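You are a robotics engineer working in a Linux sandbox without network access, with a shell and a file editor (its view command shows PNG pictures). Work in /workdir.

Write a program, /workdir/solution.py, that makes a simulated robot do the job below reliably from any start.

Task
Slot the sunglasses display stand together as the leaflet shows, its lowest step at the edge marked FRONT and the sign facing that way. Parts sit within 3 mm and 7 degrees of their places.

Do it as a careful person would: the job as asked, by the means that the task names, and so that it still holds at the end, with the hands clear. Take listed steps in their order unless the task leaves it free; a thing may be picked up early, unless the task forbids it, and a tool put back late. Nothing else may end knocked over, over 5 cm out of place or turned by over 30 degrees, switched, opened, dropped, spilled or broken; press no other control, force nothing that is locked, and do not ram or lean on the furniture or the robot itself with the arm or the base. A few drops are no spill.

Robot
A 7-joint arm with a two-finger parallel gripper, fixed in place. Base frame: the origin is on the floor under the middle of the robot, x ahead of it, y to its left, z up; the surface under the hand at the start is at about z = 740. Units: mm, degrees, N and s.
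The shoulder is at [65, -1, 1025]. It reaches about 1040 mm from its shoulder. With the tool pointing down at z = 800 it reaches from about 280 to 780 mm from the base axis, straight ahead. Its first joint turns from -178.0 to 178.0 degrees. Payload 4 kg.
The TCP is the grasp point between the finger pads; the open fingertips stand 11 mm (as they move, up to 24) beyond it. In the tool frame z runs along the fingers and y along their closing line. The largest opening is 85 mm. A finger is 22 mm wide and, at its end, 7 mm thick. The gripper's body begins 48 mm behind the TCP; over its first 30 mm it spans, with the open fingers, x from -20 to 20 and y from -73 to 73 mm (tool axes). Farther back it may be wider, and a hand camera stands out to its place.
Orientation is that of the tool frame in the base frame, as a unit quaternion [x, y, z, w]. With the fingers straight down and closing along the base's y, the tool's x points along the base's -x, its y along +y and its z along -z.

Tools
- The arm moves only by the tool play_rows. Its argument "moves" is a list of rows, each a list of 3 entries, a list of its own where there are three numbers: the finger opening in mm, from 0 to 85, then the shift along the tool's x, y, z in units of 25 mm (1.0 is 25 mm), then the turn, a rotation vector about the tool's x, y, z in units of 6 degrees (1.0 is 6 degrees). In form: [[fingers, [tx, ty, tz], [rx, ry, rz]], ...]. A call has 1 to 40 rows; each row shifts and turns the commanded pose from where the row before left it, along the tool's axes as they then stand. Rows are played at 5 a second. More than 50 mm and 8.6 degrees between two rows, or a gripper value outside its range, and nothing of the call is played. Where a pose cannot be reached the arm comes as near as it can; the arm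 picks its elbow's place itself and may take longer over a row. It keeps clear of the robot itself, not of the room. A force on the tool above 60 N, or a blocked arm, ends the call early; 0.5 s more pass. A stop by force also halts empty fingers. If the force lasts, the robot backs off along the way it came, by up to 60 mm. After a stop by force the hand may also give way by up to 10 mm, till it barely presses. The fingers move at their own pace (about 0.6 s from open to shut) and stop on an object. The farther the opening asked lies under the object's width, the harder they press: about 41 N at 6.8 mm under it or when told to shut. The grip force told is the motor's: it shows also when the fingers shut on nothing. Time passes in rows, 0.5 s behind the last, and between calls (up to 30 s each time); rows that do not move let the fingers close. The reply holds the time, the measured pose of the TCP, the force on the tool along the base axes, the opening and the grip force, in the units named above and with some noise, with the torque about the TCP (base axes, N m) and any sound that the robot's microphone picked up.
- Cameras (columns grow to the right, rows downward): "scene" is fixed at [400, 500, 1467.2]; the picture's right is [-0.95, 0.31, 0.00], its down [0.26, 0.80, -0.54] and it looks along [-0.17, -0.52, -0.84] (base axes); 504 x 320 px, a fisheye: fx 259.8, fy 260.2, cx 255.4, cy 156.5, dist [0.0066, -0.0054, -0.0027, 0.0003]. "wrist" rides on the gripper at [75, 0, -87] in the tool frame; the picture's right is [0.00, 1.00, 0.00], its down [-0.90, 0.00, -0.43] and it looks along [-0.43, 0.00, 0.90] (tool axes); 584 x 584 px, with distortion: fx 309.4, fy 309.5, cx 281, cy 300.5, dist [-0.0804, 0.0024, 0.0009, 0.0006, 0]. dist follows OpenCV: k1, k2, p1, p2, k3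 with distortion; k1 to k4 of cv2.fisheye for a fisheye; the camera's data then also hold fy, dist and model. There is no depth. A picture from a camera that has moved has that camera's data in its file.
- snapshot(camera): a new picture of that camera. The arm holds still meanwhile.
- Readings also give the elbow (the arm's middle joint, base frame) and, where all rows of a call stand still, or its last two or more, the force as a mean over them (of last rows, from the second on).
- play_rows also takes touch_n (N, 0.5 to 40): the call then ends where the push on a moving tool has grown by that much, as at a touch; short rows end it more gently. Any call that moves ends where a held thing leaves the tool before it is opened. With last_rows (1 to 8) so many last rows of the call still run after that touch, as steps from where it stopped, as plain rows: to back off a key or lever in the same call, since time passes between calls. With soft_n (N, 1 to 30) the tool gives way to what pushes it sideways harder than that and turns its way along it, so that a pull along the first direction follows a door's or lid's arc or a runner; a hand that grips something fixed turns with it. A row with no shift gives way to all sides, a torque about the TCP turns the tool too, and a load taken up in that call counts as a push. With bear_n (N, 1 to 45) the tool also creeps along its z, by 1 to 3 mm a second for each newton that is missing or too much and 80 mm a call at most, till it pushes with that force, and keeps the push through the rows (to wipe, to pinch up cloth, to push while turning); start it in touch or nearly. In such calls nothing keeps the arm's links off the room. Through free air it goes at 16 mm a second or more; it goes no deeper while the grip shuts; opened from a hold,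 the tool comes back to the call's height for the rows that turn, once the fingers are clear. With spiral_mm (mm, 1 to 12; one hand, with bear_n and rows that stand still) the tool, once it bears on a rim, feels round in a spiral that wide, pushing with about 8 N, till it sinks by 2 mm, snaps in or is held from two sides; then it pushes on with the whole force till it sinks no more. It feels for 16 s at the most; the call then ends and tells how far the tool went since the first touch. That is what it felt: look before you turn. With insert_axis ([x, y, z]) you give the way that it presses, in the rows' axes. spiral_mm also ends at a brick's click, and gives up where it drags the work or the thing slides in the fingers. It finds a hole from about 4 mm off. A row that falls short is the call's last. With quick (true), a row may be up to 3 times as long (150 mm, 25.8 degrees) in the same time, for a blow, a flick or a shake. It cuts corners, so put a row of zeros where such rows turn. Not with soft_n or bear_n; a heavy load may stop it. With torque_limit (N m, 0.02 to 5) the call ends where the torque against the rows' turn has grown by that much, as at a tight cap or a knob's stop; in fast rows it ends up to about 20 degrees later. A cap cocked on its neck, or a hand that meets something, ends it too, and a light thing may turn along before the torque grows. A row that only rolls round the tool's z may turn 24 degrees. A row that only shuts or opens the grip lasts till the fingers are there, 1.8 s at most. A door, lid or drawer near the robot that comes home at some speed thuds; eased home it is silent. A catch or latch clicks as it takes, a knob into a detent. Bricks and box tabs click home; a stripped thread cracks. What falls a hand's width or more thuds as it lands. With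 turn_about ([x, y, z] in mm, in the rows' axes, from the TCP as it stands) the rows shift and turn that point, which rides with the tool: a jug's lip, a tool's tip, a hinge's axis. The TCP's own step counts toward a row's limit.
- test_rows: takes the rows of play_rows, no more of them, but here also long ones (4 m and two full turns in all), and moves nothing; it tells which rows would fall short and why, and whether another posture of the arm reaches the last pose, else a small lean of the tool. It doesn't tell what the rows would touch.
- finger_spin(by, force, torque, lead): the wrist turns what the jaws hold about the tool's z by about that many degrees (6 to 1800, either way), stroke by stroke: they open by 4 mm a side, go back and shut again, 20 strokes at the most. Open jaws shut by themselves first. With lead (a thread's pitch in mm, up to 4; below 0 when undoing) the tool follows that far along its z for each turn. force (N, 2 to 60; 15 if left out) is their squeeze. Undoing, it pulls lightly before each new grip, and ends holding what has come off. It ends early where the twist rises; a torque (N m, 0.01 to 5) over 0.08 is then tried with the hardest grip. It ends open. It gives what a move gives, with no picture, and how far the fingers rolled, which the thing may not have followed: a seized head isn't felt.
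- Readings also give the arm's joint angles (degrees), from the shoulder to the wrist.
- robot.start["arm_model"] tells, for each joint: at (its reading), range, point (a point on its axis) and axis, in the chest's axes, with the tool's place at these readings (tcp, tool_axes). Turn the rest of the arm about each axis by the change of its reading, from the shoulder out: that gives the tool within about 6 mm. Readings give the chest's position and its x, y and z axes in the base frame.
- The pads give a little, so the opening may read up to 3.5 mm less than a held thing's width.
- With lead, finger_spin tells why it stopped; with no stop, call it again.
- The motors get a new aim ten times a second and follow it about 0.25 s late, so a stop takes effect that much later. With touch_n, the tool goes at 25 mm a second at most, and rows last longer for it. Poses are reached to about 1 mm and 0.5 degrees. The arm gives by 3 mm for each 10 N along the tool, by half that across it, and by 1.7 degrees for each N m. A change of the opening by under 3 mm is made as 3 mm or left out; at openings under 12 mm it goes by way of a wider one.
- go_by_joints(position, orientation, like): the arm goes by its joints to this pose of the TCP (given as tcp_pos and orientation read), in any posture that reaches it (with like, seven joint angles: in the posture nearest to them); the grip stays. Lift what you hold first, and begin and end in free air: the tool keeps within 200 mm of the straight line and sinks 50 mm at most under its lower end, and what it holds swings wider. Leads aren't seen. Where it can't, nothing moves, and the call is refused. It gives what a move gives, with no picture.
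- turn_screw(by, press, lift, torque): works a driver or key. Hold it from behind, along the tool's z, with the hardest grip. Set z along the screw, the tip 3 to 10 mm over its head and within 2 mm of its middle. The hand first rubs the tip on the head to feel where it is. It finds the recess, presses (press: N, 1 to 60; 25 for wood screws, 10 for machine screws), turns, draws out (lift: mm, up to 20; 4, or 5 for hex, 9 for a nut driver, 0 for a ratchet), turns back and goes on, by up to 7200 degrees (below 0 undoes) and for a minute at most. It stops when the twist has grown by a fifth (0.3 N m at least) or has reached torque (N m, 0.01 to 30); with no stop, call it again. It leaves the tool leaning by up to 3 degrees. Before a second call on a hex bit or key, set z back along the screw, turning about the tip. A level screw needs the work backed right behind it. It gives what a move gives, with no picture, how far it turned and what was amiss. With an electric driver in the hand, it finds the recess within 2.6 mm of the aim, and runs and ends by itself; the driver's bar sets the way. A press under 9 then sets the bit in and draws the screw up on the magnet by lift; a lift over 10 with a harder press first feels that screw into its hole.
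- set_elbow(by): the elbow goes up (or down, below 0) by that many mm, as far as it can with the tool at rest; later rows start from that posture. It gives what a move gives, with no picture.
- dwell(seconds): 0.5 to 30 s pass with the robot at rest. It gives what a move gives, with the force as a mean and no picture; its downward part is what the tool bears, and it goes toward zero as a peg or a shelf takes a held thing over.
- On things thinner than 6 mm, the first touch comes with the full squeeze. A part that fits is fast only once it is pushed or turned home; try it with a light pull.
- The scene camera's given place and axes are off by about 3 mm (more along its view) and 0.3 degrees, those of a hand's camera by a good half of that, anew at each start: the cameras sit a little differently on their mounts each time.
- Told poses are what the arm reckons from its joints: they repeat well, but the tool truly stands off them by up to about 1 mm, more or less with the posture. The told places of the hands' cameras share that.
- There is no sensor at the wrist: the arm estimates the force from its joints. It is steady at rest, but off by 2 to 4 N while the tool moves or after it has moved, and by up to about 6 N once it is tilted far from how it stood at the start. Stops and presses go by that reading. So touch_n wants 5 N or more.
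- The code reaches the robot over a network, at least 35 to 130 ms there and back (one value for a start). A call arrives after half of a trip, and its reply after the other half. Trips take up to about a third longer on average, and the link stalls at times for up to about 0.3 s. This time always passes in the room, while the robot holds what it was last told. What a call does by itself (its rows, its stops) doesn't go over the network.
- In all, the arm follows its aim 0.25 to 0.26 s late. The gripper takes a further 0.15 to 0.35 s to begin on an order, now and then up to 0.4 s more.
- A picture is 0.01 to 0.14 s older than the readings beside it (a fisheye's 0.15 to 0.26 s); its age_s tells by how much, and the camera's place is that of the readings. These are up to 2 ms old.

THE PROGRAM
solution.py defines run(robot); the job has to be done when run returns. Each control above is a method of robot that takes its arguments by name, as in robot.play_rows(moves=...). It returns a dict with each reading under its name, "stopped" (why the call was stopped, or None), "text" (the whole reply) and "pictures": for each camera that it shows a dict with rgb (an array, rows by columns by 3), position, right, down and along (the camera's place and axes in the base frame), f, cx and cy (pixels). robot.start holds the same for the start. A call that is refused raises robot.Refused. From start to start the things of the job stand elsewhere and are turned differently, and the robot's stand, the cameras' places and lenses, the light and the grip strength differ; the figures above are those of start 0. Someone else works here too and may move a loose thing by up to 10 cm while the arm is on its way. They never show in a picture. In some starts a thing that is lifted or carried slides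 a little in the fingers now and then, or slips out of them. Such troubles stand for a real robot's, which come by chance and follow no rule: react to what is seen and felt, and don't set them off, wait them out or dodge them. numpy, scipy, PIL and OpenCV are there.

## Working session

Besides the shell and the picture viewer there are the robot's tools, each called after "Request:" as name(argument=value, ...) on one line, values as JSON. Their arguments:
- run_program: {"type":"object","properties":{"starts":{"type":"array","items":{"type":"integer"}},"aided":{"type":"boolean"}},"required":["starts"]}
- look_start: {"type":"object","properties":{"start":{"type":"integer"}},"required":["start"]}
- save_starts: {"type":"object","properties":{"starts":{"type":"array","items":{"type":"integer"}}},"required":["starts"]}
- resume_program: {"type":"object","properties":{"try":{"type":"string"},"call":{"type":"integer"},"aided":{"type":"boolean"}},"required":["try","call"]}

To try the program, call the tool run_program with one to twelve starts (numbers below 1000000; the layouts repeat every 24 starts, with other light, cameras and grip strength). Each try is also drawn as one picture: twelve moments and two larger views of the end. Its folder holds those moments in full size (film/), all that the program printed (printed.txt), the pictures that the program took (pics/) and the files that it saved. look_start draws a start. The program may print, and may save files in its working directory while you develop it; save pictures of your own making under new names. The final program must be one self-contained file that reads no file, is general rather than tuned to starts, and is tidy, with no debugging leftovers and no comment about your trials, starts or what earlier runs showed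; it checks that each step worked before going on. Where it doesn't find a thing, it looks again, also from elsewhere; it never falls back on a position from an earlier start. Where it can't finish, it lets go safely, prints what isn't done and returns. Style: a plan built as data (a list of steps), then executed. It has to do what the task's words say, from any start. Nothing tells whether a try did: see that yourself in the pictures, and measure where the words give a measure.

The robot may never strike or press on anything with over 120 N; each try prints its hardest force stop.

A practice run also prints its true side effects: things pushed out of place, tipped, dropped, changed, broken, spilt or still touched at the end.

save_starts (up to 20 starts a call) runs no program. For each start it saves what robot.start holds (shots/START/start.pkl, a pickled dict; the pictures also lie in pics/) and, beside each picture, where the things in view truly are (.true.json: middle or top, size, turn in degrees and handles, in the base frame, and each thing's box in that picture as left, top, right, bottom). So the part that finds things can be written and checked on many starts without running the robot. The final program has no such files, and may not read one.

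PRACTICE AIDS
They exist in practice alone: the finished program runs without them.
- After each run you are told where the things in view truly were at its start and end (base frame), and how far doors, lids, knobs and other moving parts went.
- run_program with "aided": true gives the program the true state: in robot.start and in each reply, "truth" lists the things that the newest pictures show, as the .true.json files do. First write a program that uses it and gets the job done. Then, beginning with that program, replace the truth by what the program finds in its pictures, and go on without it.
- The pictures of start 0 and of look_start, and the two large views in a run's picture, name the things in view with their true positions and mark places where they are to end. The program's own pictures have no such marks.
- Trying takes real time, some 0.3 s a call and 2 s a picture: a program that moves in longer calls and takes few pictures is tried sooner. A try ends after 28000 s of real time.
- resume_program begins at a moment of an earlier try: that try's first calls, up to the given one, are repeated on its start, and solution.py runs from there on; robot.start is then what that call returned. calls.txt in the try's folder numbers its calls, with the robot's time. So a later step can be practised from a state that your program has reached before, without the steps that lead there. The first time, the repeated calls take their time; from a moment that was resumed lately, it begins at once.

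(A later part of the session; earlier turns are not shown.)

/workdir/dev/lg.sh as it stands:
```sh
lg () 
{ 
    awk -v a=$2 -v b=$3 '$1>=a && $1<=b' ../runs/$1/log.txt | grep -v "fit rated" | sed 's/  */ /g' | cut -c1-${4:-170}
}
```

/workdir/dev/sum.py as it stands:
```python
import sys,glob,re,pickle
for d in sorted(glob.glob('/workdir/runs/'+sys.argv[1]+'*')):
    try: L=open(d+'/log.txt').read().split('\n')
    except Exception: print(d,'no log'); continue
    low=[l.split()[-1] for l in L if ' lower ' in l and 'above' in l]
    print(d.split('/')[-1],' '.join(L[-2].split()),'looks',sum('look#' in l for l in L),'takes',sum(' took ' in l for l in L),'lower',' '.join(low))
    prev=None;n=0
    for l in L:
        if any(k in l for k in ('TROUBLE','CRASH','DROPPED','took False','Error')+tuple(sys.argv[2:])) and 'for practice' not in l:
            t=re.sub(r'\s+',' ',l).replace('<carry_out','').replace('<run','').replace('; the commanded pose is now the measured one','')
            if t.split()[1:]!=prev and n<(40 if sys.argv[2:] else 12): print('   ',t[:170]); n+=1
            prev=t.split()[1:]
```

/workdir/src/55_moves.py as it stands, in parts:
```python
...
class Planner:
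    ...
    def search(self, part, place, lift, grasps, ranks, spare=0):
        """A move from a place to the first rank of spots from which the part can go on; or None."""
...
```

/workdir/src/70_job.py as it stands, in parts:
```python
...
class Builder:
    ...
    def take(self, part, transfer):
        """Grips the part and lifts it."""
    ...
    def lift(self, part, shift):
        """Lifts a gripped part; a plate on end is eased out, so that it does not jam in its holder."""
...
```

Request:
run_program(starts=[20,125,132,136,113,121,126,18])

```text
start 20: the program ran to its end; ended at 626 s after 439 calls; force stops 0; side effects: none; picture: runs/033_start20/film.png
truly, at the start (base frame, mm): stepped side middle [212.0, 670.0, 838.0], turned -137.0 degrees; stepped side middle [271.0, 725.0, 838.0], turned -137.0 degrees; cross rail middle [680.0, 157.0, 767.0], turned -71.0 degrees; red nose rest middle [626.0, 118.0, 772.0], turned 92.0 degrees; cross rail middle [735.0, 176.0, 767.0], turned -71.0 degrees; yellow nose rest middle [625.0, 204.0, 772.0], turned 65.0 degrees; cross rail middle [790.0, 195.0, 767.0], turned -71.0 degrees; blue nose rest middle [664.0, 44.0, 772.0], turned -159.0 degrees; header sign middle [150.0, 612.0, 785.0], turned -47.0 degrees; left display stand parts board middle [209.0, 666.0, 757.0], turned -47.0 degrees
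truly, at the end (base frame, mm): stepped side middle [427.0, 462.0, 832.0], turned -45.0 degrees; stepped side middle [526.0, 363.0, 832.0], turned -45.0 degrees; cross rail middle [436.0, 373.0, 786.0], turned -45.0 degrees; red nose rest middle [436.0, 373.0, 801.0], turned -45.0 degrees; cross rail middle [467.0, 404.0, 824.0], turned -45.0 degrees; yellow nose rest middle [467.0, 403.0, 839.0], turned 135.0 degrees; cross rail middle [498.0, 435.0, 862.0], turned 135.0 degrees; blue nose rest middle [498.0, 435.0, 877.0], turned -45.0 degrees; header sign middle [523.0, 459.0, 922.0], turned -45.0 degrees; display base middle [477.0, 413.0, 749.0], turned -45.0 degrees; display stand leaflet middle [736.0, 610.0, 873.0], turned -47.0 degrees
The stand is built.

start 125: the program ran to its end; ended at 1317 s after 905 calls; force stops 0; side effects: none; picture: runs/033_start125/film.png
truly, at the start (base frame, mm): stepped side middle [245.0, 598.0, 838.0], turned -116.0 degrees; stepped side middle [280.0, 670.0, 838.0], turned -116.0 degrees; cross rail middle [639.0, 180.0, 767.0], turned -45.0 degrees; cross rail middle [680.0, 221.0, 767.0], turned -45.0 degrees; yellow nose rest middle [678.0, 387.0, 750.0], turned 153.0 degrees; cross rail middle [721.0, 262.0, 767.0], turned -45.0 degrees; blue nose rest middle [573.0, 281.0, 772.0], turned 68.0 degrees; header sign middle [207.0, 521.0, 785.0], turned -26.0 degrees; left display stand parts board middle [242.0, 593.0, 757.0], turned -26.0 degrees; display base middle [477.0, 413.0, 749.0], turned -45.0 degrees
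truly, at the end (base frame, mm): stepped side middle [427.0, 462.0, 832.0], turned -45.0 degrees; stepped side middle [526.0, 363.0, 832.0], turned -45.0 degrees; cross rail middle [468.0, 403.0, 824.0], turned 135.0 degrees; red nose rest middle [437.0, 373.0, 801.0], turned 135.0 degrees; cross rail middle [437.0, 373.0, 786.0], turned 135.0 degrees; yellow nose rest middle [468.0, 403.0, 839.0], turned 135.0 degrees; cross rail middle [499.0, 434.0, 862.0], turned 135.0 degrees; blue nose rest middle [499.0, 434.0, 877.0], turned -45.0 degrees; header sign middle [523.0, 459.0, 922.0], turned -45.0 degrees; display base middle [477.0, 413.0, 749.0], turned -45.0 degrees; right display stand parts board middle [653.0, 193.0, 751.0], turned -45.0 degrees; left display stand parts board middle [242.0, 593.0, 757.0], turned -26.0 degrees; display stand leaflet middle [727.0, 583.0, 873.0], turned -33.0 degrees
yellow nose rest: a move was stopped in row 5: the held thing left the tool; the commanded pose is now the measured one
blue nose rest: a move was stopped in row 4: the held thing left the tool; the commanded pose is now the measured one
sign: the sign is not where it was
The stand is built.

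start 132: the program ran to its end; ended at 1387 s after 972 calls; force stops 0; side effects: none; picture: runs/033_start132/film.png
truly, at the start (base frame, mm): stepped side middle [65.0, 721.0, 838.0], turned -113.0 degrees; stepped side middle [96.0, 794.0, 838.0], turned -113.0 degrees; cross rail middle [493.0, 229.0, 767.0], turned -53.0 degrees; red nose rest middle [659.0, 394.0, 750.0], turned -100.0 degrees; cross rail middle [539.0, 264.0, 767.0], turned -53.0 degrees; yellow nose rest middle [676.0, 329.0, 750.0], turned -151.0 degrees; cross rail middle [586.0, 298.0, 767.0], turned -53.0 degrees; blue nose rest middle [451.0, 416.0, 751.0], turned 141.0 degrees; header sign middle [31.0, 643.0, 785.0], turned -23.0 degrees; left display stand parts board middle [63.0, 716.0, 757.0], turned -23.0 degrees; display base middle [335.0, 484.0, 749.0], turned -45.0 degrees
truly, at the end (base frame, mm): stepped side middle [286.0, 533.0, 832.0], turned -45.0 degrees; stepped side middle [385.0, 434.0, 832.0], turned -45.0 degrees; cross rail middle [296.0, 444.0, 786.0], turned 135.0 degrees; red nose rest middle [296.0, 444.0, 801.0], turned -45.0 degrees; cross rail middle [326.0, 475.0, 824.0], turned -45.0 degrees; yellow nose rest middle [326.0, 476.0, 839.0], turned 135.0 degrees; cross rail middle [357.0, 506.0, 862.0], turned -45.0 degrees; blue nose rest middle [357.0, 506.0, 877.0], turned -46.0 degrees; header sign middle [382.0, 530.0, 922.0], turned -45.0 degrees; display base middle [335.0, 484.0, 749.0], turned -45.0 degrees; right display stand parts board middle [509.0, 241.0, 751.0], turned -53.0 degrees; display stand leaflet middle [566.0, 663.0, 873.0], turned -42.0 degrees
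right side: a move was stopped in row 5: the held thing left the tool; the commanded pose is now the measured one
right side: the sign is not where it was
yellow nose rest: a move was stopped in row 4: the held thing left the tool; the commanded pose is now the measured one
yellow nose rest: a move was stopped in row 5: the held thing left the tool; the commanded pose is now the measured one
blue nose rest: a move was stopped in row 5: the held thing left the tool; the commanded pose is now the measured one
blue nose rest: the hand did not get to its place
The stand is built.

start 136: the program ran to its end; ended at 1351 s after 940 calls; force stops 0; side effects: none; picture: runs/033_start136/film.png
truly, at the start (base frame, mm): stepped side middle [183.0, 641.0, 838.0], turned -148.0 degrees; stepped side middle [251.0, 683.0, 838.0], turned -148.0 degrees; cross rail middle [567.0, 171.0, 767.0], turned -39.0 degrees; red nose rest middle [377.0, 234.0, 750.0], turned -55.0 degrees; cross rail middle [604.0, 216.0, 767.0], turned -39.0 degrees; yellow nose rest middle [498.0, 122.0, 772.0], turned -66.0 degrees; cross rail middle [640.0, 261.0, 767.0], turned -39.0 degrees; blue nose rest middle [733.0, 124.0, 750.0], turned -104.0 degrees; header sign middle [111.0, 596.0, 785.0], turned -58.0 degrees; right display stand parts board middle [580.0, 187.0, 751.0], turned -39.0 degrees; display base middle [406.0, 413.0, 749.0], turned -45.0 degrees
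truly, at the end (base frame, mm): stepped side middle [456.0, 364.0, 832.0], turned -45.0 degrees; stepped side middle [356.0, 462.0, 832.0], turned -45.0 degrees; cross rail middle [428.0, 435.0, 862.0], turned -45.0 degrees; red nose rest middle [367.0, 372.0, 801.0], turned -45.0 degrees; cross rail middle [366.0, 373.0, 786.0], turned -45.0 degrees; yellow nose rest middle [396.0, 403.0, 839.0], turned 135.0 degrees; cross rail middle [397.0, 403.0, 824.0], turned 136.0 degrees; blue nose rest middle [428.0, 435.0, 877.0], turned 135.0 degrees; header sign middle [451.0, 459.0, 922.0], turned -44.0 degrees; display base middle [406.0, 413.0, 749.0], turned -45.0 degrees; right display stand parts board middle [579.0, 186.0, 751.0], turned -39.0 degrees; display stand leaflet middle [587.0, 633.0, 873.0], turned -46.0 degrees
right side: the stand is not where it was
left side: the side does not sit in its place
left side: the side does not sit in its place
blue nose rest: the blue nose rest does not go into its place
The stand is built.

start 113: the program ran to its end; ended at 8800 s after 4979 calls; force stops 0; side effects: none; picture: runs/033_start113/film.png
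truly, at the start (base frame, mm): stepped side middle [501.0, 462.0, 838.0], turned 171.0 degrees; stepped side middle [581.0, 450.0, 838.0], turned 171.0 degrees; cross rail middle [487.0, -175.0, 767.0], turned -91.0 degrees; red nose rest middle [564.0, -22.0, 750.0], turned 138.0 degrees; cross rail middle [545.0, -176.0, 767.0], turned -91.0 degrees; yellow nose rest middle [319.0, -294.0, 750.0], turned 40.0 degrees; cross rail middle [603.0, -177.0, 767.0], turned -91.0 degrees; blue nose rest middle [428.0, -268.0, 772.0], turned 100.0 degrees; header sign middle [417.0, 475.0, 785.0], turned -99.0 degrees; display base middle [529.0, 105.0, 749.0], turned -90.0 degrees; right display stand parts board middle [507.0, -176.0, 751.0], turned -91.0 degrees; display stand leaflet middle [817.0, 231.0, 873.0], turned -101.0 degrees; left display stand parts board middle [496.0, 463.0, 757.0], turned -99.0 degrees
truly, at the end (base frame, mm): stepped side middle [379.0, 384.0, 743.0], turned -36.0 degrees; stepped side middle [508.0, 117.0, 832.0], turned -115.0 degrees; cross rail middle [443.0, 301.0, 749.0], turned -107.0 degrees; red nose rest middle [651.0, 396.0, 763.0], turned -132.0 degrees; cross rail middle [533.0, 306.0, 758.0], turned 26.0 degrees; yellow nose rest middle [746.0, 531.0, 750.0], turned -169.0 degrees; cross rail middle [505.0, 39.0, 852.0], turned 65.0 degrees; blue nose rest middle [820.0, 601.0, 751.0], turned -50.0 degrees; header sign middle [525.0, -221.0, 785.0], turned 84.0 degrees; display base middle [480.0, 59.0, 749.0], turned -115.0 degrees; right display stand parts board middle [488.0, -217.0, 751.0], turned -96.0 degrees
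right side: a move was the held thing left the tool; the commanded pose is now the measured one
sign: the stand is not where it was
sign: the holder is not where it was
sign: the sign does not go into its place
sign: the sign does not go into its place
left side: a side is not in sight
left side: a side is not in sight
left side: a side is not in sight
left side: the red nose rest is not where it was
left side: the yellow nose rest is not where it was
left side: a move was stopped in row 4: the held thing left the tool; the commanded pose is now the measured one
left side: a move was stopped in row 5: the arm was blocked (hand on something outside); the commanded pose is now the measured one
left side: the side does not come to rest over its place
left side: the side does not sit in its place
left side: the side does not sit in its place
left side: the side does not sit in its place
left side: the fingers met something on the way to the side
left side: a move was the held thing left the tool; the commanded pose is now the measured one
left side: the side does not sit in its place
Not done: left side, right side, lowest rail, middle rail, top rail, red nose rest, yellow nose rest, blue nose rest, sign

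start 121: the program ran to its end; ended at 544 s after 385 calls; force stops 0; side effects: none; picture: runs/033_start121/film.png
truly, at the start (base frame, mm): stepped side middle [218.0, 654.0, 838.0], turned -152.0 degrees; stepped side middle [289.0, 692.0, 838.0], turned -152.0 degrees; cross rail middle [610.0, 214.0, 767.0], turned -63.0 degrees; red nose rest middle [538.0, 244.0, 772.0], turned -49.0 degrees; cross rail middle [661.0, 240.0, 767.0], turned -63.0 degrees; yellow nose rest middle [674.0, 279.0, 772.0], turned -165.0 degrees; cross rail middle [713.0, 266.0, 767.0], turned -63.0 degrees; blue nose rest middle [521.0, 188.0, 772.0], turned 166.0 degrees; header sign middle [143.0, 614.0, 785.0], turned -62.0 degrees; right display stand parts board middle [627.0, 223.0, 751.0], turned -63.0 degrees
truly, at the end (base frame, mm): stepped side middle [491.0, 399.0, 832.0], turned -45.0 degrees; stepped side middle [392.0, 498.0, 832.0], turned -45.0 degrees; cross rail middle [402.0, 410.0, 786.0], turned -45.0 degrees; red nose rest middle [402.0, 410.0, 801.0], turned 135.0 degrees; cross rail middle [432.0, 440.0, 824.0], turned -45.0 degrees; yellow nose rest middle [432.0, 440.0, 839.0], turned 134.0 degrees; cross rail middle [463.0, 471.0, 862.0], turned 135.0 degrees; blue nose rest middle [464.0, 471.0, 877.0], turned 135.0 degrees; header sign middle [487.0, 495.0, 922.0], turned -45.0 degrees; display base middle [441.0, 448.0, 749.0], turned -45.0 degrees; right display stand parts board middle [628.0, 223.0, 751.0], turned -63.0 degrees; left display stand parts board middle [214.0, 652.0, 757.0], turned -62.0 degrees; display stand leaflet middle [734.0, 608.0, 873.0], turned -60.0 degrees
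The stand is built.

start 126: the program ran to its end; ended at 1451 s after 932 calls; force stops 0; side effects: none; picture: runs/033_start126/film.png
truly, at the start (base frame, mm): stepped side middle [110.0, 669.0, 838.0], turned -141.0 degrees; stepped side middle [172.0, 720.0, 838.0], turned -141.0 degrees; cross rail middle [570.0, 180.0, 767.0], turned -42.0 degrees; red nose rest middle [575.0, -36.0, 750.0], turned 74.0 degrees; cross rail middle [609.0, 223.0, 767.0], turned -42.0 degrees; yellow nose rest middle [451.0, 232.0, 772.0], turned 174.0 degrees; cross rail middle [648.0, 266.0, 767.0], turned -42.0 degrees; blue nose rest middle [516.0, 337.0, 750.0], turned -132.0 degrees; header sign middle [44.0, 616.0, 785.0], turned -51.0 degrees; display base middle [406.0, 413.0, 749.0], turned -45.0 degrees; right display stand parts board middle [584.0, 195.0, 751.0], turned -42.0 degrees
truly, at the end (base frame, mm): stepped side middle [455.0, 363.0, 832.0], turned -45.0 degrees; stepped side middle [356.0, 462.0, 832.0], turned -45.0 degrees; cross rail middle [427.0, 434.0, 862.0], turned 135.0 degrees; red nose rest middle [366.0, 374.0, 801.0], turned 135.0 degrees; cross rail middle [366.0, 373.0, 786.0], turned 135.0 degrees; yellow nose rest middle [396.0, 404.0, 839.0], turned -45.0 degrees; cross rail middle [396.0, 404.0, 824.0], turned -45.0 degrees; blue nose rest middle [427.0, 434.0, 877.0], turned 135.0 degrees; header sign middle [451.0, 459.0, 922.0], turned -45.0 degrees; display base middle [406.0, 413.0, 749.0], turned -45.0 degrees; right display stand parts board middle [584.0, 195.0, 751.0], turned -42.0 degrees; display stand leaflet middle [677.0, 555.0, 873.0], turned -56.0 degrees
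left side: the side does not sit in its place
blue nose rest: there is no way to take the blue nose rest
blue nose rest: there is no way to take the blue nose rest
blue nose rest: there is no way to take the blue nose rest
blue nose rest: there is no way to take the blue nose rest
blue nose rest: there is no way to take the blue nose rest
blue nose rest: there is no way to take the blue nose rest
blue nose rest: there is no way to take the blue nose rest
blue nose rest: there is no way to take the blue nose rest
blue nose rest: there is no way to take the blue nose rest
blue nose rest: there is no way to take the blue nose rest
The stand is built.

start 18: the program ran to its end; ended at 1136 s after 796 calls; force stops 0; side effects: none; picture: runs/033_start18/film.png
truly, at the start (base frame, mm): stepped side middle [77.0, 732.0, 838.0], turned -129.0 degrees; stepped side middle [127.0, 794.0, 838.0], turned -129.0 degrees; cross rail middle [546.0, 245.0, 767.0], turned -55.0 degrees; red nose rest middle [497.0, 178.0, 772.0], turned 73.0 degrees; cross rail middle [594.0, 278.0, 767.0], turned -55.0 degrees; yellow nose rest middle [426.0, 196.0, 750.0], turned 131.0 degrees; cross rail middle [641.0, 312.0, 767.0], turned -55.0 degrees; blue nose rest middle [517.0, 219.0, 772.0], turned -69.0 degrees; header sign middle [23.0, 666.0, 785.0], turned -39.0 degrees; right display stand parts board middle [563.0, 256.0, 751.0], turned -55.0 degrees
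truly, at the end (base frame, mm): stepped side middle [250.0, 569.0, 832.0], turned -45.0 degrees; stepped side middle [349.0, 470.0, 832.0], turned -45.0 degrees; cross rail middle [260.0, 480.0, 786.0], turned 135.0 degrees; red nose rest middle [260.0, 481.0, 801.0], turned -45.0 degrees; cross rail middle [291.0, 511.0, 824.0], turned -45.0 degrees; yellow nose rest middle [291.0, 511.0, 839.0], turned -45.0 degrees; cross rail middle [322.0, 541.0, 862.0], turned -45.0 degrees; blue nose rest middle [323.0, 541.0, 877.0], turned -45.0 degrees; header sign middle [346.0, 566.0, 922.0], turned -45.0 degrees; display base middle [300.0, 519.0, 749.0], turned -45.0 degrees; left display stand parts board middle [73.0, 728.0, 757.0], turned -39.0 degrees; display stand leaflet middle [460.0, 807.0, 873.0], turned -30.0 degrees
yellow nose rest: a move was stopped in row 6: the held thing left the tool; the commanded pose is now the measured one
yellow nose rest: a move was stopped in row 5: the held thing left the tool; the commanded pose is now the measured one
sign: a move was stopped in row 7: the held thing left the tool; the commanded pose is now the measured one
The stand is built.
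```

```bash
cd /workdir/dev; python3 sum.py 033 DONE 2>/dev/null | grep -A45 start113 | cut -c1-190 | head -48
```

```text
033_start113 8799.8 END 0 looks 724 takes 27 lower 0.9 -0.1 0.3 0.9 0.0 0.0 0.1 2.0 2.1 -1.6 1.5 0.7 0.9 -0.3 16.5 16.4 16.4 16.5 16.4 16.5 1.3 14.2 14.6 14.5 14.7 14.6 14.5 -0.3 3.5 7.4 -1.
     96.4 DONE left side
     113.7 TROUBLE swing<follow<travel<aim_at a move was the held thing left the tool
     224.4 DONE left side
     352.9 DONE right side
     424.3 DONE lowest rail
     499.6 DONE middle rail
     546.4 DONE top rail
     718.9 DONE red nose rest
     822.4 took False
     933.1 DONE yellow nose rest
     987.1 DONE blue nose rest
    1009.0 TROUBLE measure_spot<aim_at<put<carry the stand is not where it was
    1016.0 TROUBLE measure_spot<aim_at<put<free_hand the holder is not where it was
    1207.2 TROUBLE put<carry<advance the sign does not go into its place
    1916.8 TROUBLE advance a side is not in sight
    4100.3 TROUBLE inspect<study<advance the red nose rest is not where it was
    5207.2 TROUBLE inspect<study<advance the yellow nose rest is not where it was
    5643.2 TROUBLE reach<follow<travel<look_at a move was stopped in row 4: the held thing left the tool
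    6087.9 TROUBLE reach<follow<travel<reach_for a move was stopped in row 5: the arm was blocked (hand on something outside)
    6587.2 TROUBLE aim_at<put<carry<advance the side does not come to rest over its place
    7230.7 TROUBLE accept<put<carry<advance the side does not sit in its place
    8556.2 TROUBLE take<carry<advance the fingers met something on the way to the side
    8565.6 TROUBLE swing<unwind<travel<look_at a move was the held thing left the tool
    8712.4 took False
    8796.1 TROUBLE accept<put<carry<advance the side does not sit in its place
033_start121 543.6 END 9 looks 50 takes 9 lower 3.0 1.2 0.2 -0.1 0.6 0.7 1.1 0.6 -1.0
     97.4 DONE left side
     147.5 DONE right side
     216.3 DONE lowest rail
     265.8 DONE middle rail
     319.1 DONE top rail
     380.4 DONE red nose rest
     414.7 DONE yellow nose rest
     445.9 DONE blue nose rest
     505.5 DONE sign
033_start125 1316.9 END 9 looks 114 takes 17 lower 1.4 1.2 0.2 10.7 0.3 -0.8 1.9 11.1 10.5 12.2 9.4 9.1 3.6 1.4 -0.1 0.5 4.1 0.3 1.6 0.2
     75.5 DONE left side
     109.3 DONE right side
     193.9 DONE lowest rail
     248.3 DONE middle rail
     332.5 DONE top rail
     494.5 DONE red nose rest
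     608.7 TROUBLE reach<follow<travel<aim_at a move was stopped in row 5: the held thing left the tool
     844.6 DONE yellow nose rest
     862.1 TROUBLE reach<follow<travel<aim_at a move was stopped in row 4: the held thing left the tool
```

View /workdir/runs/033_start113/film.png

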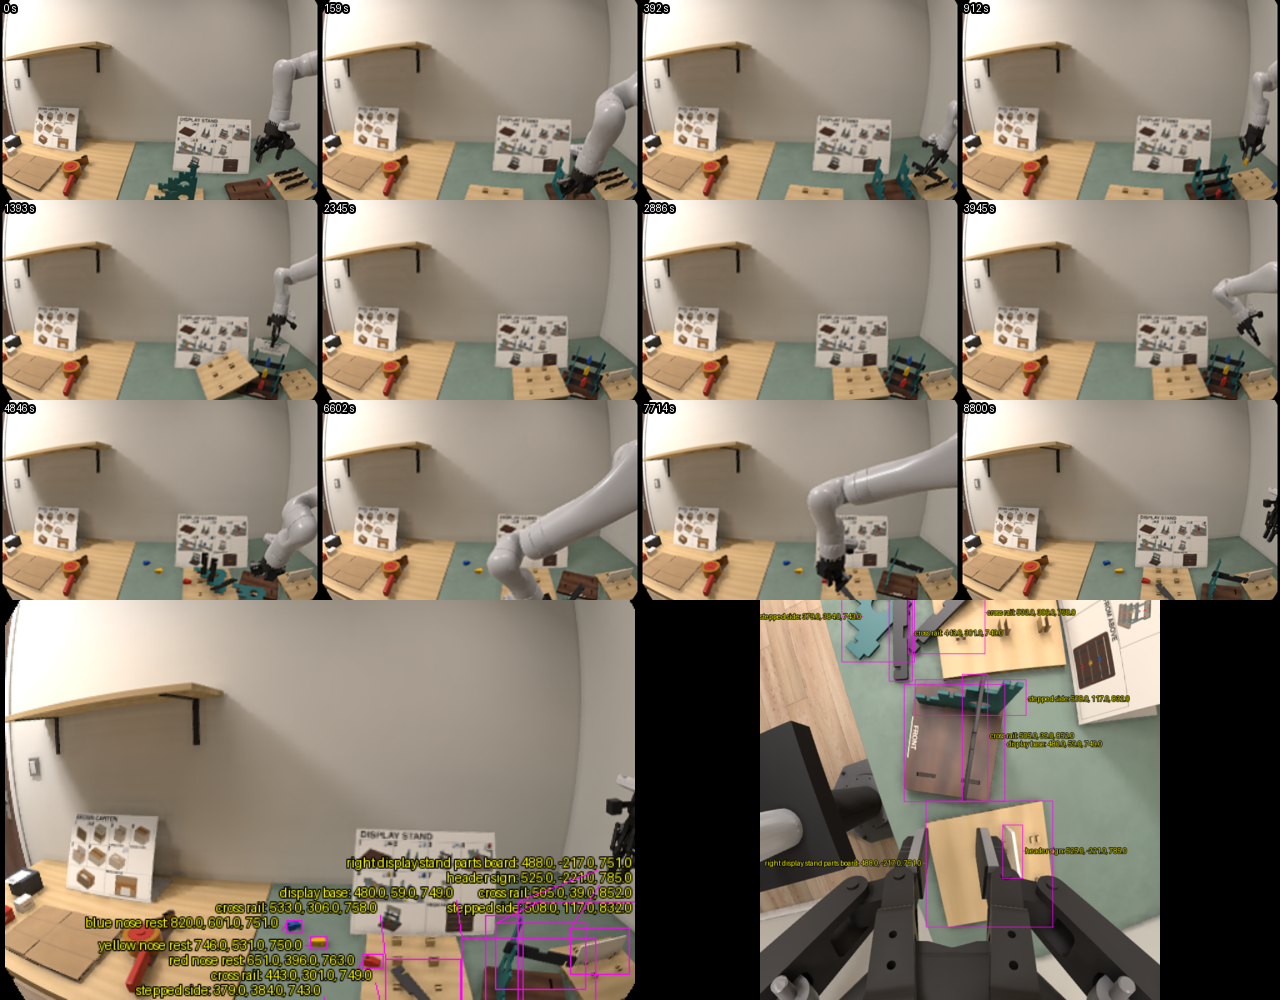

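```bash
cd /workdir/dev; . lg.sh; lg 033_start113 987 1030 200 | grep -v swing; grep -n "transfer" ../runs/033_start113/log.txt | head -14 | cut -c1-200
```

```text
 987.1 look#78 accept<put<carry
 987.1 fit shows_home BASE 9 [-0.11 -0.18 0. 0. 0. -0.09] 1266 0.86 0.83 ok
 987.1 fit shows_home REST 1 [ 0.46 0.36 0.76 -0.21 -0.06 0.07] 75 0.87 0.64 ok
 987.1 DONE blue nose rest
 987.1 transfer sign lean [0. 6.] > [0. 0.] w 6 18 tcp in part [-0. -0. 61.] lift [ 0. 22. 32.] to stand [595. 106. 889.] up [0. 0. 1.]
 988.9 grip 18 -> 17.7 0.2
 993.7 went 1 [406. 477. 874.] q [ 50. 45. -13. 73. 17. 61. 15.] w 17.7
 993.7 look#79 reach_for<carry<advance
 993.7 fit reach_for SIGN 1 [-0.5 0.31 0.01 0.03 0. -0.15] 126 0.96 0.37 ok
 993.7 took True
 998.1 play glide<feel<take 11 z 812.7 aim 813.0 F [-0.8, -0.8, 2.0] w 17.7 0.1 []
 999.5 grip 0 -> 5.9 25.3
1001.6 play glide<feel<lift 7 z 844.7 aim 845.0 F [1.6, -1.3, -5.4] w 6.5 26.1 []
1009.0 went 2 [ 596. 108. 1000.] q [ 2. 36. -18. 67. 10. 79. 72.] w 5.9
1009.0 look#80 aim_at<put<carry
1009.0 fit hold [-0. 0.15 -0. 0.13 0.02 0.26] 55 0.29 0.14
1009.0 fit hold [-0.05 -0.21 -0.4 -0.25 1.03 -0.6 ] 50 0.34 0.12
1009.0 fit hold [ 0.42 -0.09 2.03 0.12 27.41 -0.08] 80 0.85 0.13
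1009.0 fit hold [ 2.28 -0.1 4.02 0.51 10.55 -0.15] 80 0.82 0.21
1009.0 fit hold [ -1.21 0.06 -11.17 0.08 18. -0.22] 50 0.52 0.14
1009.0 hold [ 0.42 -0.09 2.03] [ 0.12 27.41 -0.08]
1009.0 fit measure_spot BASE 9 [ 0.99 4.96 0. 0. 0. -0.46] 968 0.11 0.09 BAD
1009.0 TROUBLE measure_spot<aim_at<put<carry the stand is not where it was
1009.0 look#81 free_hand<carry_out<run
1009.0 fit hold [0.02 0.18 0.01 0.44 0.12 0.06] 79 0.79 0.13
1009.0 fit hold [0.2 0.12 1.04 0.47 1.02 0.1 ] 77 0.8 0.13
1009.0 fit hold [0.91 0.01 6.19 0.6 5.43 0.13] 78 0.89 0.14
1009.0 fit hold [ 1.21 0.27 10.51 0.9 -2.54 -0.27] 73 0.79 0.74
1009.0 fit hold [ 0.65 0.04 4.85 0.55 19.14 0.19] 78 0.88 0.14
1009.0 hold [ 1.21 0.27 10.51] [ 0.93 12.46 -0.15]
1016.0 went 2 [ 488. -162. 852.] q [ 6. 38. 2. 109. 53. 51. 43.] w 5.9
1016.0 look#82 aim_at<put<free_hand
1016.0 fit hold [ 0.01 -0.3 -0.01 -0.49 -0.25 -0.04] 75 0.8 0.73
1016.0 fit hold [ 0.26 -0.24 -1.45 -0.69 -2.03 -0.04] 76 0.9 0.88
1016.0 hold [ 0.26 -0.24 -1.45] [-0.69 -2.03 -0.04]
1016.0 fit measure_spot RAIL_BOARD 1 [0. 0.18 0. 0. 0. 0.03] 244 0.03 0.01 BAD
1016.0 TROUBLE measure_spot<aim_at<put<free_hand the holder is not where it was
1016.0 look#83 free_hand<carry_out<run
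1016.0 fit hold [ 0.04 -0.14 -0.04 -0.08 -0.41 -0.03] 76 0.9 0.76
1016.0 hold [ 0.04 -0.14 -0.04] [-0.08 -0.41 -0.03]
1026.9 went 2 [397. 311. 844.] q [ 67. 41. -1. 107. 53. 54. 40.] w 5.9
1029.6 play glide<feel<let_down 27 stopped in row 11: the force on the tool changed by as much as was ask z 811.1 aim 740.0 F [-1.8, -1.6, -0.3] w 5.9 25.5 []
45:  43.4 transfer left side lean [5. 0.] > [5. 0.] w 24 40 tcp in part [ 66.   0. 162.] lift [ 0.  0. 32.] to stand [529. 176. 747.] up [0. 0. 1.]
74:  96.4 transfer right side lean [25.  0.] > [25.  0.] w 24 40 tcp in part [ 66.  -1. 162.] lift [ 0.  0. 32.] to stand [529.  36. 747.] up [0. 0. 1.]
206: 187.6 transfer left side lean [21. -0.] > [25.  0.] w 24 40 tcp in part [ 66.   1. 162.] lift [ 0.  0. 32.] to stand [529. 175. 747.] up [0. 0. 1.]
265: 239.3 transfer right side lean [-8. -4.] > [-10.   0.] w 68 82 tcp in part [ 44.  19. 104.] lift [ 0.  0. 32.] to table [751. -21. 743.] up [0. 1. 0.]
322: 294.4 transfer right side lean [-40.  -0.] > [50. -0.] w 24 40 tcp in part [ 66.  25. 160.] lift [ 0.  0. 32.] to stand [529.  36. 747.] up [0. 0. 1.]
357: 352.9 transfer lowest rail lean [12.  0.] > [12.  0.] w 6 18 tcp in part [ 3. -0. 28.] lift [ 0.  0. 32.] to stand [473. 106. 771.] up [0. 0. 1.]
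404: 424.3 transfer middle rail lean [12. -0.] > [12.  0.] w 6 18 tcp in part [ 3. -0. 28.] lift [ 0.  0. 32.] to stand [516. 106. 809.] up [0. 0. 1.]
457: 499.6 transfer top rail lean [0. 0.] > [0. 0.] w 6 18 tcp in part [ 0.  0. 28.] lift [ 0.  0. 32.] to stand [560. 105. 847.] up [0. 0. 1.]
494: 555.1 transfer red nose rest lean [-16.   0.] > [-16.  -0.] w 20 29 tcp in part [-22.   0.   2.] lift [ 0.  0. 32.] to table [427. 305. 757.] up [-0.9  0.  -0.3]
545: 621.6 transfer red nose rest lean [-44.  -0.] > [51.  0.] w 20 29 tcp in part [-19.   0.  26.] lift [ 0.  0. 32.] to table [555. 269. 742.] up [-0.2  0.   1. ]
584: 687.4 transfer red nose rest lean [12. -0.] > [12.  0.] w 20 30 tcp in part [ 4. -0. 46.] lift [ 0.  0. 32.] to stand [473. 106. 781.] up [0. 0. 1.]
632: 732.0 transfer yellow nose rest lean [24.  0.] > [ 5. -0.] w 20 29 tcp in part [-19.   0.  19.] lift [ 0.  0. 32.] to table [ 358. -375.  751.] up [-1.  0.  0.]
685: 815.4 transfer yellow nose rest lean [-37.   1.] > [41.  0.] w 20 29 tcp in part [-16.   0.  28.] lift [ 0.  0. 32.] to table [ 440. -371.  742.] up [-0.2  0.   1. ]
704: 836.1 transfer yellow nose rest lean [-30.  -0.] > [46.  0.] w 20 29 tcp in part [-16.   0.  26.] lift [ 0.  0. 32.] to table [ 442. -373.  742.] up [-0.2  0.   1. ]
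```

```bash
cd /workdir/dev; cat > t.py <<'Q'
import glob,re,collections,numpy as np
R=collections.defaultdict(list)
for f in sorted(glob.glob('/workdir/runs/0[23]*/log.txt')):
    cur=None
    for l in open(f):
        m=re.search(r'transfer (.*?) lean \[(.*?)\]',l)
        if m: cur=m.group(1).split()[-1]; lean=m.group(2)
        m=re.search(r'play glide<feel<take.*F \[(.*?)\]',l)
        if m: f0=np.array(m.group(1).split(','),float)
        m=re.search(r'play glide<feel<lift.*F \[(.*?)\]',l)
        if m and cur: 
            f1=np.array(m.group(1).split(','),float); R[cur].append((f1[2],f1[2]-f0[2],f.split('/')[-2],l.split()[0],lean))
for k,v in R.items():
    a=np.array([x[0] for x in v]); print(k,len(a),np.percentile(a,[0,2,10,50,90,100]).round(1),sorted(v)[:4])
Q
python3 t.py; python3 sum.py 033 | grep -v "113" | cut -c1-200 | grep -A9 "start136\|start126"
```

```text
side 79 [-3.9 -3.6 -2.9 -1.6 -0.4  1.1] [(np.float64(-3.9), np.float64(-2.9), '033_start132', '81.8', '25.  0.'), (np.float64(-3.6), np.float64(-2.9000000000000004), '021_start3', '53.9', '25. -0.'), (np.float64(-3.6), np.float64(-2.1), '021_start3', '96.0', '25. -0.'), (np.float64(-3.3), np.float64(-4.5), '033_start113', '260.9', '-8. -4.')]
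rail 107 [-3.4 -3.3 -2.5 -1.1  0.2  1.5] [(np.float64(-3.4), np.float64(-3.1), '021_start3', '533.4', '-0. -0.'), (np.float64(-3.4), np.float64(-1.5), '033_start121', '195.2', ' 6. -0.'), (np.float64(-3.3), np.float64(-1.7999999999999998), '032_start125', '1217.3', '-36.  -0.'), (np.float64(-3.3), np.float64(-1.7999999999999998), '033_start132', '510.1', '6. 1.')]
rest 157 [-3.7 -3.2 -2.2 -1.1  0.5  1.8] [(np.float64(-3.7), np.float64(-1.3000000000000003), '032_start16', '286.9', '-39.  -0.'), (np.float64(-3.4), np.float64(-2.5), '033_start136', '703.5', '-39.  -0.'), (np.float64(-3.2), np.float64(-2.3000000000000003), '033_start132', '695.0', ' 0. -0.'), (np.float64(-3.2), np.float64(-2.2), '033_start126', '1234.2', '-35.   0.')]
sign 48 [-5.4 -3.1 -2.4 -1.4  0.2  1. ] [(np.float64(-5.4), np.float64(-7.4), '033_start113', '1001.6', '0. 6.'), (np.float64(-3.0), np.float64(-2.6), '021_start10', '727.2', '6. 0.'), (np.float64(-2.9), np.float64(-4.4), '032_start109', '875.4', '-6.  2.'), (np.float64(-2.5), np.float64(-4.4), '032_start109', '668.1', '-0. -1.')]
033_start126 1450.6 END 9 looks 131 takes 14 lower 1.6 0.4 -0.3 0.0 0.6 0.5 0.4 -1.2 0.3 0.0 0.4 0.4 0.1 13.9 3.3
     122.2 TROUBLE accept<put<carry<advance the side does not sit in its place
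     710.7 TROUBLE advance there is no way to take the blue nose rest
033_start132 1387.3 END 9 looks 115 takes 18 lower 2.5 23.7 23.9 1.7 4.3 -0.1 1.5 1.2 -0.6 1.7 3.6 1.2 2.8 0.1 0.1 0.9
     83.9 TROUBLE reach<follow<travel<aim_at a move was stopped in row 5: the held thing left the tool
     160.3 TROUBLE inspect<study<advance the sign is not where it was
     736.4 TROUBLE reach<follow<travel<aim_at a move was stopped in row 4: the held thing left the tool
     810.9 TROUBLE reach<follow<travel<aim_at a move was stopped in row 5: the held thing left the tool
    1188.3 TROUBLE move<release<put<carry the hand did not get to its place
033_start136 1351.4 END 9 looks 103 takes 15 lower -0.1 1.6 0.4 0.8 0.1 0.3 0.3 0.0 -1.2 1.0 0.8 11.5 10.7 12.5 9.9 13.8 9.3 14.7 1.7 0.4 0.8
     141.8 TROUBLE measure_spot<aim_at<put<carry the stand is not where it was
     328.1 TROUBLE accept<put<carry<advance the side does not sit in its place
     422.4 TROUBLE accept<advance the side does not sit in its place
    1054.4 TROUBLE put<carry<advance the blue nose rest does not go into its place
     418.2 TROUBLE reach<follow<travel<aim_at a move was stopped in row 6: the held thing left the tool
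     527.7 TROUBLE reach<follow<travel<aim_at a move was stopped in row 5: the held thing left the tool
     810.1 TROUBLE reach<follow<travel<aim_at a move was stopped in row 7: the held thing left the tool
033_start20 625.6 END 9 looks 51 takes 10 lower 1.3 1.3 -0.1 0.0 0.1 0.5 2.1 -0.1 -0.8
     303.3 took False
```

```bash
cd /workdir/dev; . lg.sh; lg 033_start136 60 143 150 | grep -v "swing\|went\|grip"; echo ...;  lg 033_start136 143 470 150 | grep "transfer\|TROUBLE\|lower [TF]\|NOT\|DONE\|shows_home\|look#.*accept\|settle"
```

```text
 60.5 play glide<feel<take 11 z 913.2 aim 913.8 F [0.5, 1.2, 0.3] w 39.6 0.0 []
 63.8 play glide<feel<lift 6 z 945.3 aim 945.8 F [0.9, 1.1, 1.1] w 24.8 32.8 []
 74.9 look#8 aim_at<put<carry
 74.9 fit hold [ 0.02 0.36 -0.05 0.05 0.01 0.3 ] 255 0.88 0.58
 74.9 fit hold [ 0.62 0.47 -0.83 -0.06 -0.06 0.25] 256 0.88 0.55
 74.9 fit hold [ 0.8 0.53 -1.06 -0.09 -0.09 0.24] 256 0.89 0.58
 74.9 hold [ 0.02 0.36 -0.05] [0.05 0.01 0.3 ]
 74.9 fit measure_spot BASE 1 [0.04 0.18 0. 0. 0. 0.31] 75 1.0 1.0 ok
 78.2 play glide<feel<put 4 z 925.0 aim 925.0 F [-1.6, -2.1, 1.1] w 24.8 33.0 []
 84.4 play glide<feel<lower 15 stopped in row 12: the force on the tool changed by as much as was ask z 907.9 aim 896.0 F [-0.7, -0.1, 2.5] w 24.8 32.
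 85.6 play glide<lower<put 3 z 907.9 aim 904.0 F [-1.5, -0.7, 7.1] w 24.8 33.3 []
 86.6 play glide<lower<put 2 z 907.9 aim 907.2 F [-1.0, 0.1, 3.6] w 24.8 32.7 []
 86.6 lower True above home -0.1
 91.1 look#9 accept<put<carry
 91.1 fit shows_home BASE 2 [ 1.3 -0.46 0. 0. 0. 0.15] 423 0.73 0.41 ok
 91.1 fit shows_home SIDE 1 [-0.74 0.06 0.06 -0.19 -0.53 -0.3 ] 271 0.66 0.29 ok
 91.1 NOT shown home left side 1
 96.3 look#10 look_at<looks<confirm
 96.3 fit shows_home BASE 2 [-0.1 0.63 0. 0. 0. -0.28] 549 0.43 0.3 BAD
 96.3 fit shows_home SIDE 1 [ 0.51 -2.37 -0.05 3.47 -0.17 -0.15] 410 0.93 0.87 ok
 96.3 DONE left side
 96.3 transfer right side lean [25. 0.] > [25. 0.] w 24 40 tcp in part [ 66. -1. 162.] lift [ 0. 0. 32.] to stand [456. 361. 747.] up [0. 0. 1.]
 119.5 look#11 reach_for<carry<advance
 119.5 fit reach_for SIDE 1 [-0.25 0.55 0.02 0.4 0.02 0.38] 293 0.95 0.71 ok
 119.5 took True
 123.3 play glide<feel<take 11 z 913.4 aim 913.8 F [2.5, 1.3, 0.0] w 39.9 0.0 []
 126.8 play glide<feel<lift 6 z 945.7 aim 945.8 F [-0.1, 1.1, -0.9] w 24.8 32.9 []
 141.8 look#12 aim_at<put<carry
 141.8 fit hold [-0.16 0.21 -0.13 0.13 -0.35 0.13] 252 0.9 0.71
 141.8 fit hold [ 0.05 0.28 -1.04 -0.02 -0.29 0.15] 251 0.9 0.85
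 141.8 fit hold [ 0.21 0.29 -1.23 -0.06 -0.31 0.13] 251 0.9 0.85
 141.8 hold [ 0.05 0.28 -1.04] [-0.02 -0.29 0.15]
 141.8 fit measure_spot BASE 2 [ 1.56 -0.61 0. 0. 0. -0.7 ] 509 0.49 0.35 BAD
 141.8 TROUBLE measure_spot<aim_at<put<carry the stand is not where it was
 141.8 look#13 free_hand<carry_out<run
 141.8 fit hold [-0.19 -0.2 -0.2 0.04 0.02 0.06] 252 0.91 0.89
 141.8 hold [-0.19 -0.2 -0.2 ] [0.04 0.02 0.06]
...
 172.4 lower True above home 1.6
 186.8 fit shows_home BASE 2 [-0.06 -0. 0. 0. 0. 0. ] 1584 0.65 0.51 ok
 186.8 fit shows_home SIDE 1 [-0.2 -3.89 -0.16 3.2 0.08 -0.32] 920 0.9 0.87 ok
 186.8 NOT shown home left side 3
 203.0 fit shows_home BASE 2 [ 0.07 1.31 0. 0. 0. -0.09] 628 0.52 0.34 BAD
 203.0 fit shows_home SIDE 1 [-0.36 1.3 -1.71 2.73 0.52 -0.9 ] 381 0.44 0.14 BAD
 203.0 NOT shown home left side 1
 224.5 fit shows_home BASE 2 [ 0.16 0.86 0. 0. 0. -0.33] 571 0.46 0.33 BAD
 224.5 fit shows_home SIDE 1 [ 0.95 -3.64 -0.37 3.33 0.22 -0.14] 421 0.9 0.79 ok
 224.5 NOT shown home left side 1
 233.5 settle side True [358.1 458.3 831.3] up [-0.01 0.06 1. ]
 233.5 slow settle_plate 4.2
 233.5 transfer left side lean [22. 0.] > [25. 0.] w 24 40 tcp in part [ 66. 1. 162.] lift [ 0. 0. 32.] to stand [356. 460. 747.] up [0. 0. 1.]
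 270.7 lower True above home 0.4
 275.2 look#24 accept<put<carry
 275.2 fit shows_home BASE 2 [ 0.77 0.03 0. 0. 0. -0.18] 520 0.71 0.51 ok
 275.2 fit shows_home SIDE 1 [-0.53 0.11 0.33 0.04 0.18 -1.14] 297 0.65 0.21 ok
 275.2 NOT shown home left side 1
 302.1 fit shows_home BASE 2 [-1.36 -0.33 0. 0. 0. 0.12] 576 0.53 0.43 BAD
 302.1 fit shows_home SIDE 1 [-0.15 4.7 -0.23 -2.64 -0.2 0.18] 409 0.93 0.91 ok
 302.1 NOT shown home left side 1
 328.1 fit shows_home BASE 2 [ 0.1 1.15 0. 0. 0. -0.01] 649 0.51 0.35 BAD
 328.1 fit shows_home SIDE 1 [ 0.13 3.35 -0.26 -2.85 -0.01 0.1 ] 417 0.93 0.79 ok
 328.1 NOT shown home left side 1
 328.1 TROUBLE accept<put<carry<advance the side does not sit in its place
 368.8 settle side True [352.7 463. 832.6] up [ 0. -0.05 1. ]
 368.8 slow settle_plate 4.0
 368.8 look#32 accept<advance<carry_out
 368.8 fit shows_home BASE 2 [0.35 0.27 0. 0. 0. 0.12] 539 0.84 0.82 ok
 368.8 fit shows_home SIDE 1 [ 0.04 0.44 0.89 -0.18 -0.04 -0.38] 307 0.87 0.77 ok
 368.8 NOT shown home left side 1
 397.9 fit shows_home BASE 2 [-0.46 -0.49 0. 0. 0. -0.15] 556 0.87 0.76 ok
 397.9 fit shows_home SIDE 1 [ 0.63 0.53 -0.7 0.03 0.33 0.02] 429 0.9 0.79 ok
 397.9 NOT shown home left side 1
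 422.4 fit shows_home BASE 2 [0.59 1.42 0. 0. 0. 0.08] 643 0.89 0.87 ok
 422.4 fit shows_home SIDE 1 [-0.41 0.21 -0.26 -0.21 -0.4 -0.19] 408 0.92 0.86 ok
 422.4 NOT shown home left side 1
 422.4 TROUBLE accept<advance<carry_out<run the side does not sit in its place
 455.7 settle side True [352.2 463.6 831.4] up [-0. -0.05 1. ]
 455.7 slow settle_plate 4.1
 455.7 transfer left side lean [22. -0.] > [25. 0.] w 24 40 tcp in part [ 66. -1. 162.] lift [ 0. 0. 32.] to stand [355. 461. 747.] up [0. 0. 1.]
```

```bash
cd /workdir/dev; . lg.sh; lg 033_start126 70 200 150 | grep "transfer\|TROUBLE\|lower [TF]\|NOT\|DONE\|shows_home\|look#\|settle\|hold \|measure_spot"
```

```text
 78.7 look#8 aim_at<put<carry
 78.7 fit hold [-0.18 -0.12 -0.25 0.21 0.29 -0.23] 260 0.82 0.59
 78.7 fit hold [ 0.71 -0.09 -1.48 0.04 0.2 -0.31] 259 0.85 0.65
 78.7 fit hold [ 0.96 -0.07 -1.79 -0.01 0.17 -0.34] 259 0.86 0.65
 78.7 hold [ 0.71 -0.09 -1.48] [ 0.04 0.2 -0.31]
 78.7 fit measure_spot BASE 1 [ 0.47 -0.66 0. 0. 0. 0.16] 77 0.96 0.93 ok
 90.7 lower True above home 1.6
 95.3 look#9 accept<put<carry
 95.3 fit shows_home BASE 2 [-0.28 -0.25 0. 0. 0. 0.1 ] 422 0.52 0.42 BAD
 95.3 fit shows_home SIDE 1 [-0.63 0.86 0.22 -0.44 0.06 -0.72] 222 0.39 0.2 BAD
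 95.3 NOT shown home left side 1
 97.8 look#10 look_at<looks<confirm
 97.8 fit shows_home BASE 2 [ 0.51 -0.44 0. 0. 0. 0.52] 557 0.45 0.32 BAD
 97.8 fit shows_home SIDE 1 [ 0.36 3.31 -0.26 -3.13 0.23 0.08] 420 0.91 0.79 ok
 97.8 NOT shown home left side 1
 122.2 look#11 look_at<looks<confirm
 122.2 fit shows_home BASE 2 [-1.35 0.19 0. 0. 0. -0.22] 645 0.56 0.43 BAD
 122.2 fit shows_home SIDE 1 [-0.24 4.07 -0.78 -3.1 -0.34 -0.06] 402 0.87 0.85 ok
 122.2 NOT shown home left side 1
 122.2 TROUBLE accept<put<carry<advance the side does not sit in its place
 138.8 look#12 look_at<survey<carry_out
 142.4 look#13 look_at<survey<carry_out
 147.2 look#14 look_at<survey<carry_out
 160.8 look#15 look_at<looks<inspect_plate
 162.5 look#16 look_at<looks<inspect_plate
 162.5 settle side True [352.7 464.8 831.9] up [-0. -0.05 1. ]
 162.5 slow settle_plate 4.5
 162.5 transfer left side lean [28. 0.] > [25. 0.] w 24 40 tcp in part [ 66. 1. 162.] lift [ 0. 0. 32.] to stand [356. 463. 747.] up [0. 0. 1.]
 181.6 look#17 reach_for<carry<advance
 189.7 look#18 aim_at<put<carry
 189.7 fit hold [ 0.38 0.31 0.18 -0.43 1.89 1.41] 272 0.73 0.55
 189.7 fit hold [ 1.88 0.3 -0.24 -0.45 1.53 1.72] 272 0.83 0.77
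 189.7 fit hold [ 2.11 0.28 -0.5 -0.41 1.5 1.75] 272 0.83 0.77
 189.7 hold [ 1.88 0.3 -0.24] [-0.45 1.53 1.72]
 189.7 fit measure_spot BASE 1 [0.61 0.43 0. 0. 0. 0.01] 188 0.99 0.98 ok
 191.0 look#19 aim_at<put<carry
 191.0 fit hold [-0.37 0.18 -0.31 -0.01 0.09 0.22] 268 0.83 0.67
 191.0 fit hold [-0.57 0.18 -0.35 0.02 0.12 0.15] 267 0.83 0.66
 191.0 fit hold [-0.6 0.18 -0.33 0.02 0.12 0.15] 267 0.83 0.66
 191.0 hold [-0.37 0.18 -0.31] [-0.01 0.09 0.22]
 191.0 fit measure_spot BASE 1 [-0.08 0.27 0. 0. 0. 0.06] 203 0.99 0.97 ok
 200.0 lower True above home 0.4
```

```bash
cd /workdir/dev; cat s.py; python3 s.py 033_start136 8 9 10 23 24 25; . lg.sh; lg 033_start136 86 92 200; lg 033_start136 262 276 200
```

```text
from lib import *
a=sys.argv[1:]; run=a[0]
idx=[int(x) for x in a[1:] if x.isdigit()]
show(run,idx,min(3,len(idx)),460 if len(idx)>2 else 700,'raw' not in a)
 86.6 play glide<lower<put 2 z 907.9 aim 907.2 F [-1.0, 0.1, 3.6] w 24.8 32.7 []
 86.6 lower True above home -0.1
 87.8 grip 40 -> 39.9 0.1
 91.1 look#9 accept<put<carry
 91.1 fit shows_home BASE 2 [ 1.3 -0.46 0. 0. 0. 0.15] 423 0.73 0.41 ok
 91.1 fit shows_home SIDE 1 [-0.74 0.06 0.06 -0.19 -0.53 -0.3 ] 271 0.66 0.29 ok
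 91.1 NOT shown home left side 1
 262.4 play glide<feel<put 4 z 923.5 aim 923.5 F [2.0, 2.0, -1.6] w 24.8 32.8 []
 268.5 play glide<feel<lower 15 stopped in row 12: the force on the tool changed by as much as was ask z 906.9 aim 894.5 F [1.7, 1.7, 0.4] w 24.8 33.5 []
 269.7 play glide<lower<put 3 z 906.9 aim 902.8 F [1.3, 1.4, 6.0] w 24.8 32.4 []
 270.7 play glide<lower<put 2 z 906.9 aim 906.2 F [2.2, 2.1, 0.6] w 24.8 32.3 []
 270.7 lower True above home 0.4
 271.7 grip 40 -> 39.9 0.1
 275.2 look#24 accept<put<carry
 275.2 fit shows_home BASE 2 [ 0.77 0.03 0. 0. 0. -0.18] 520 0.71 0.51 ok
 275.2 fit shows_home SIDE 1 [-0.53 0.11 0.33 0.04 0.18 -1.14] 297 0.65 0.21 ok
 275.2 NOT shown home left side 1
```

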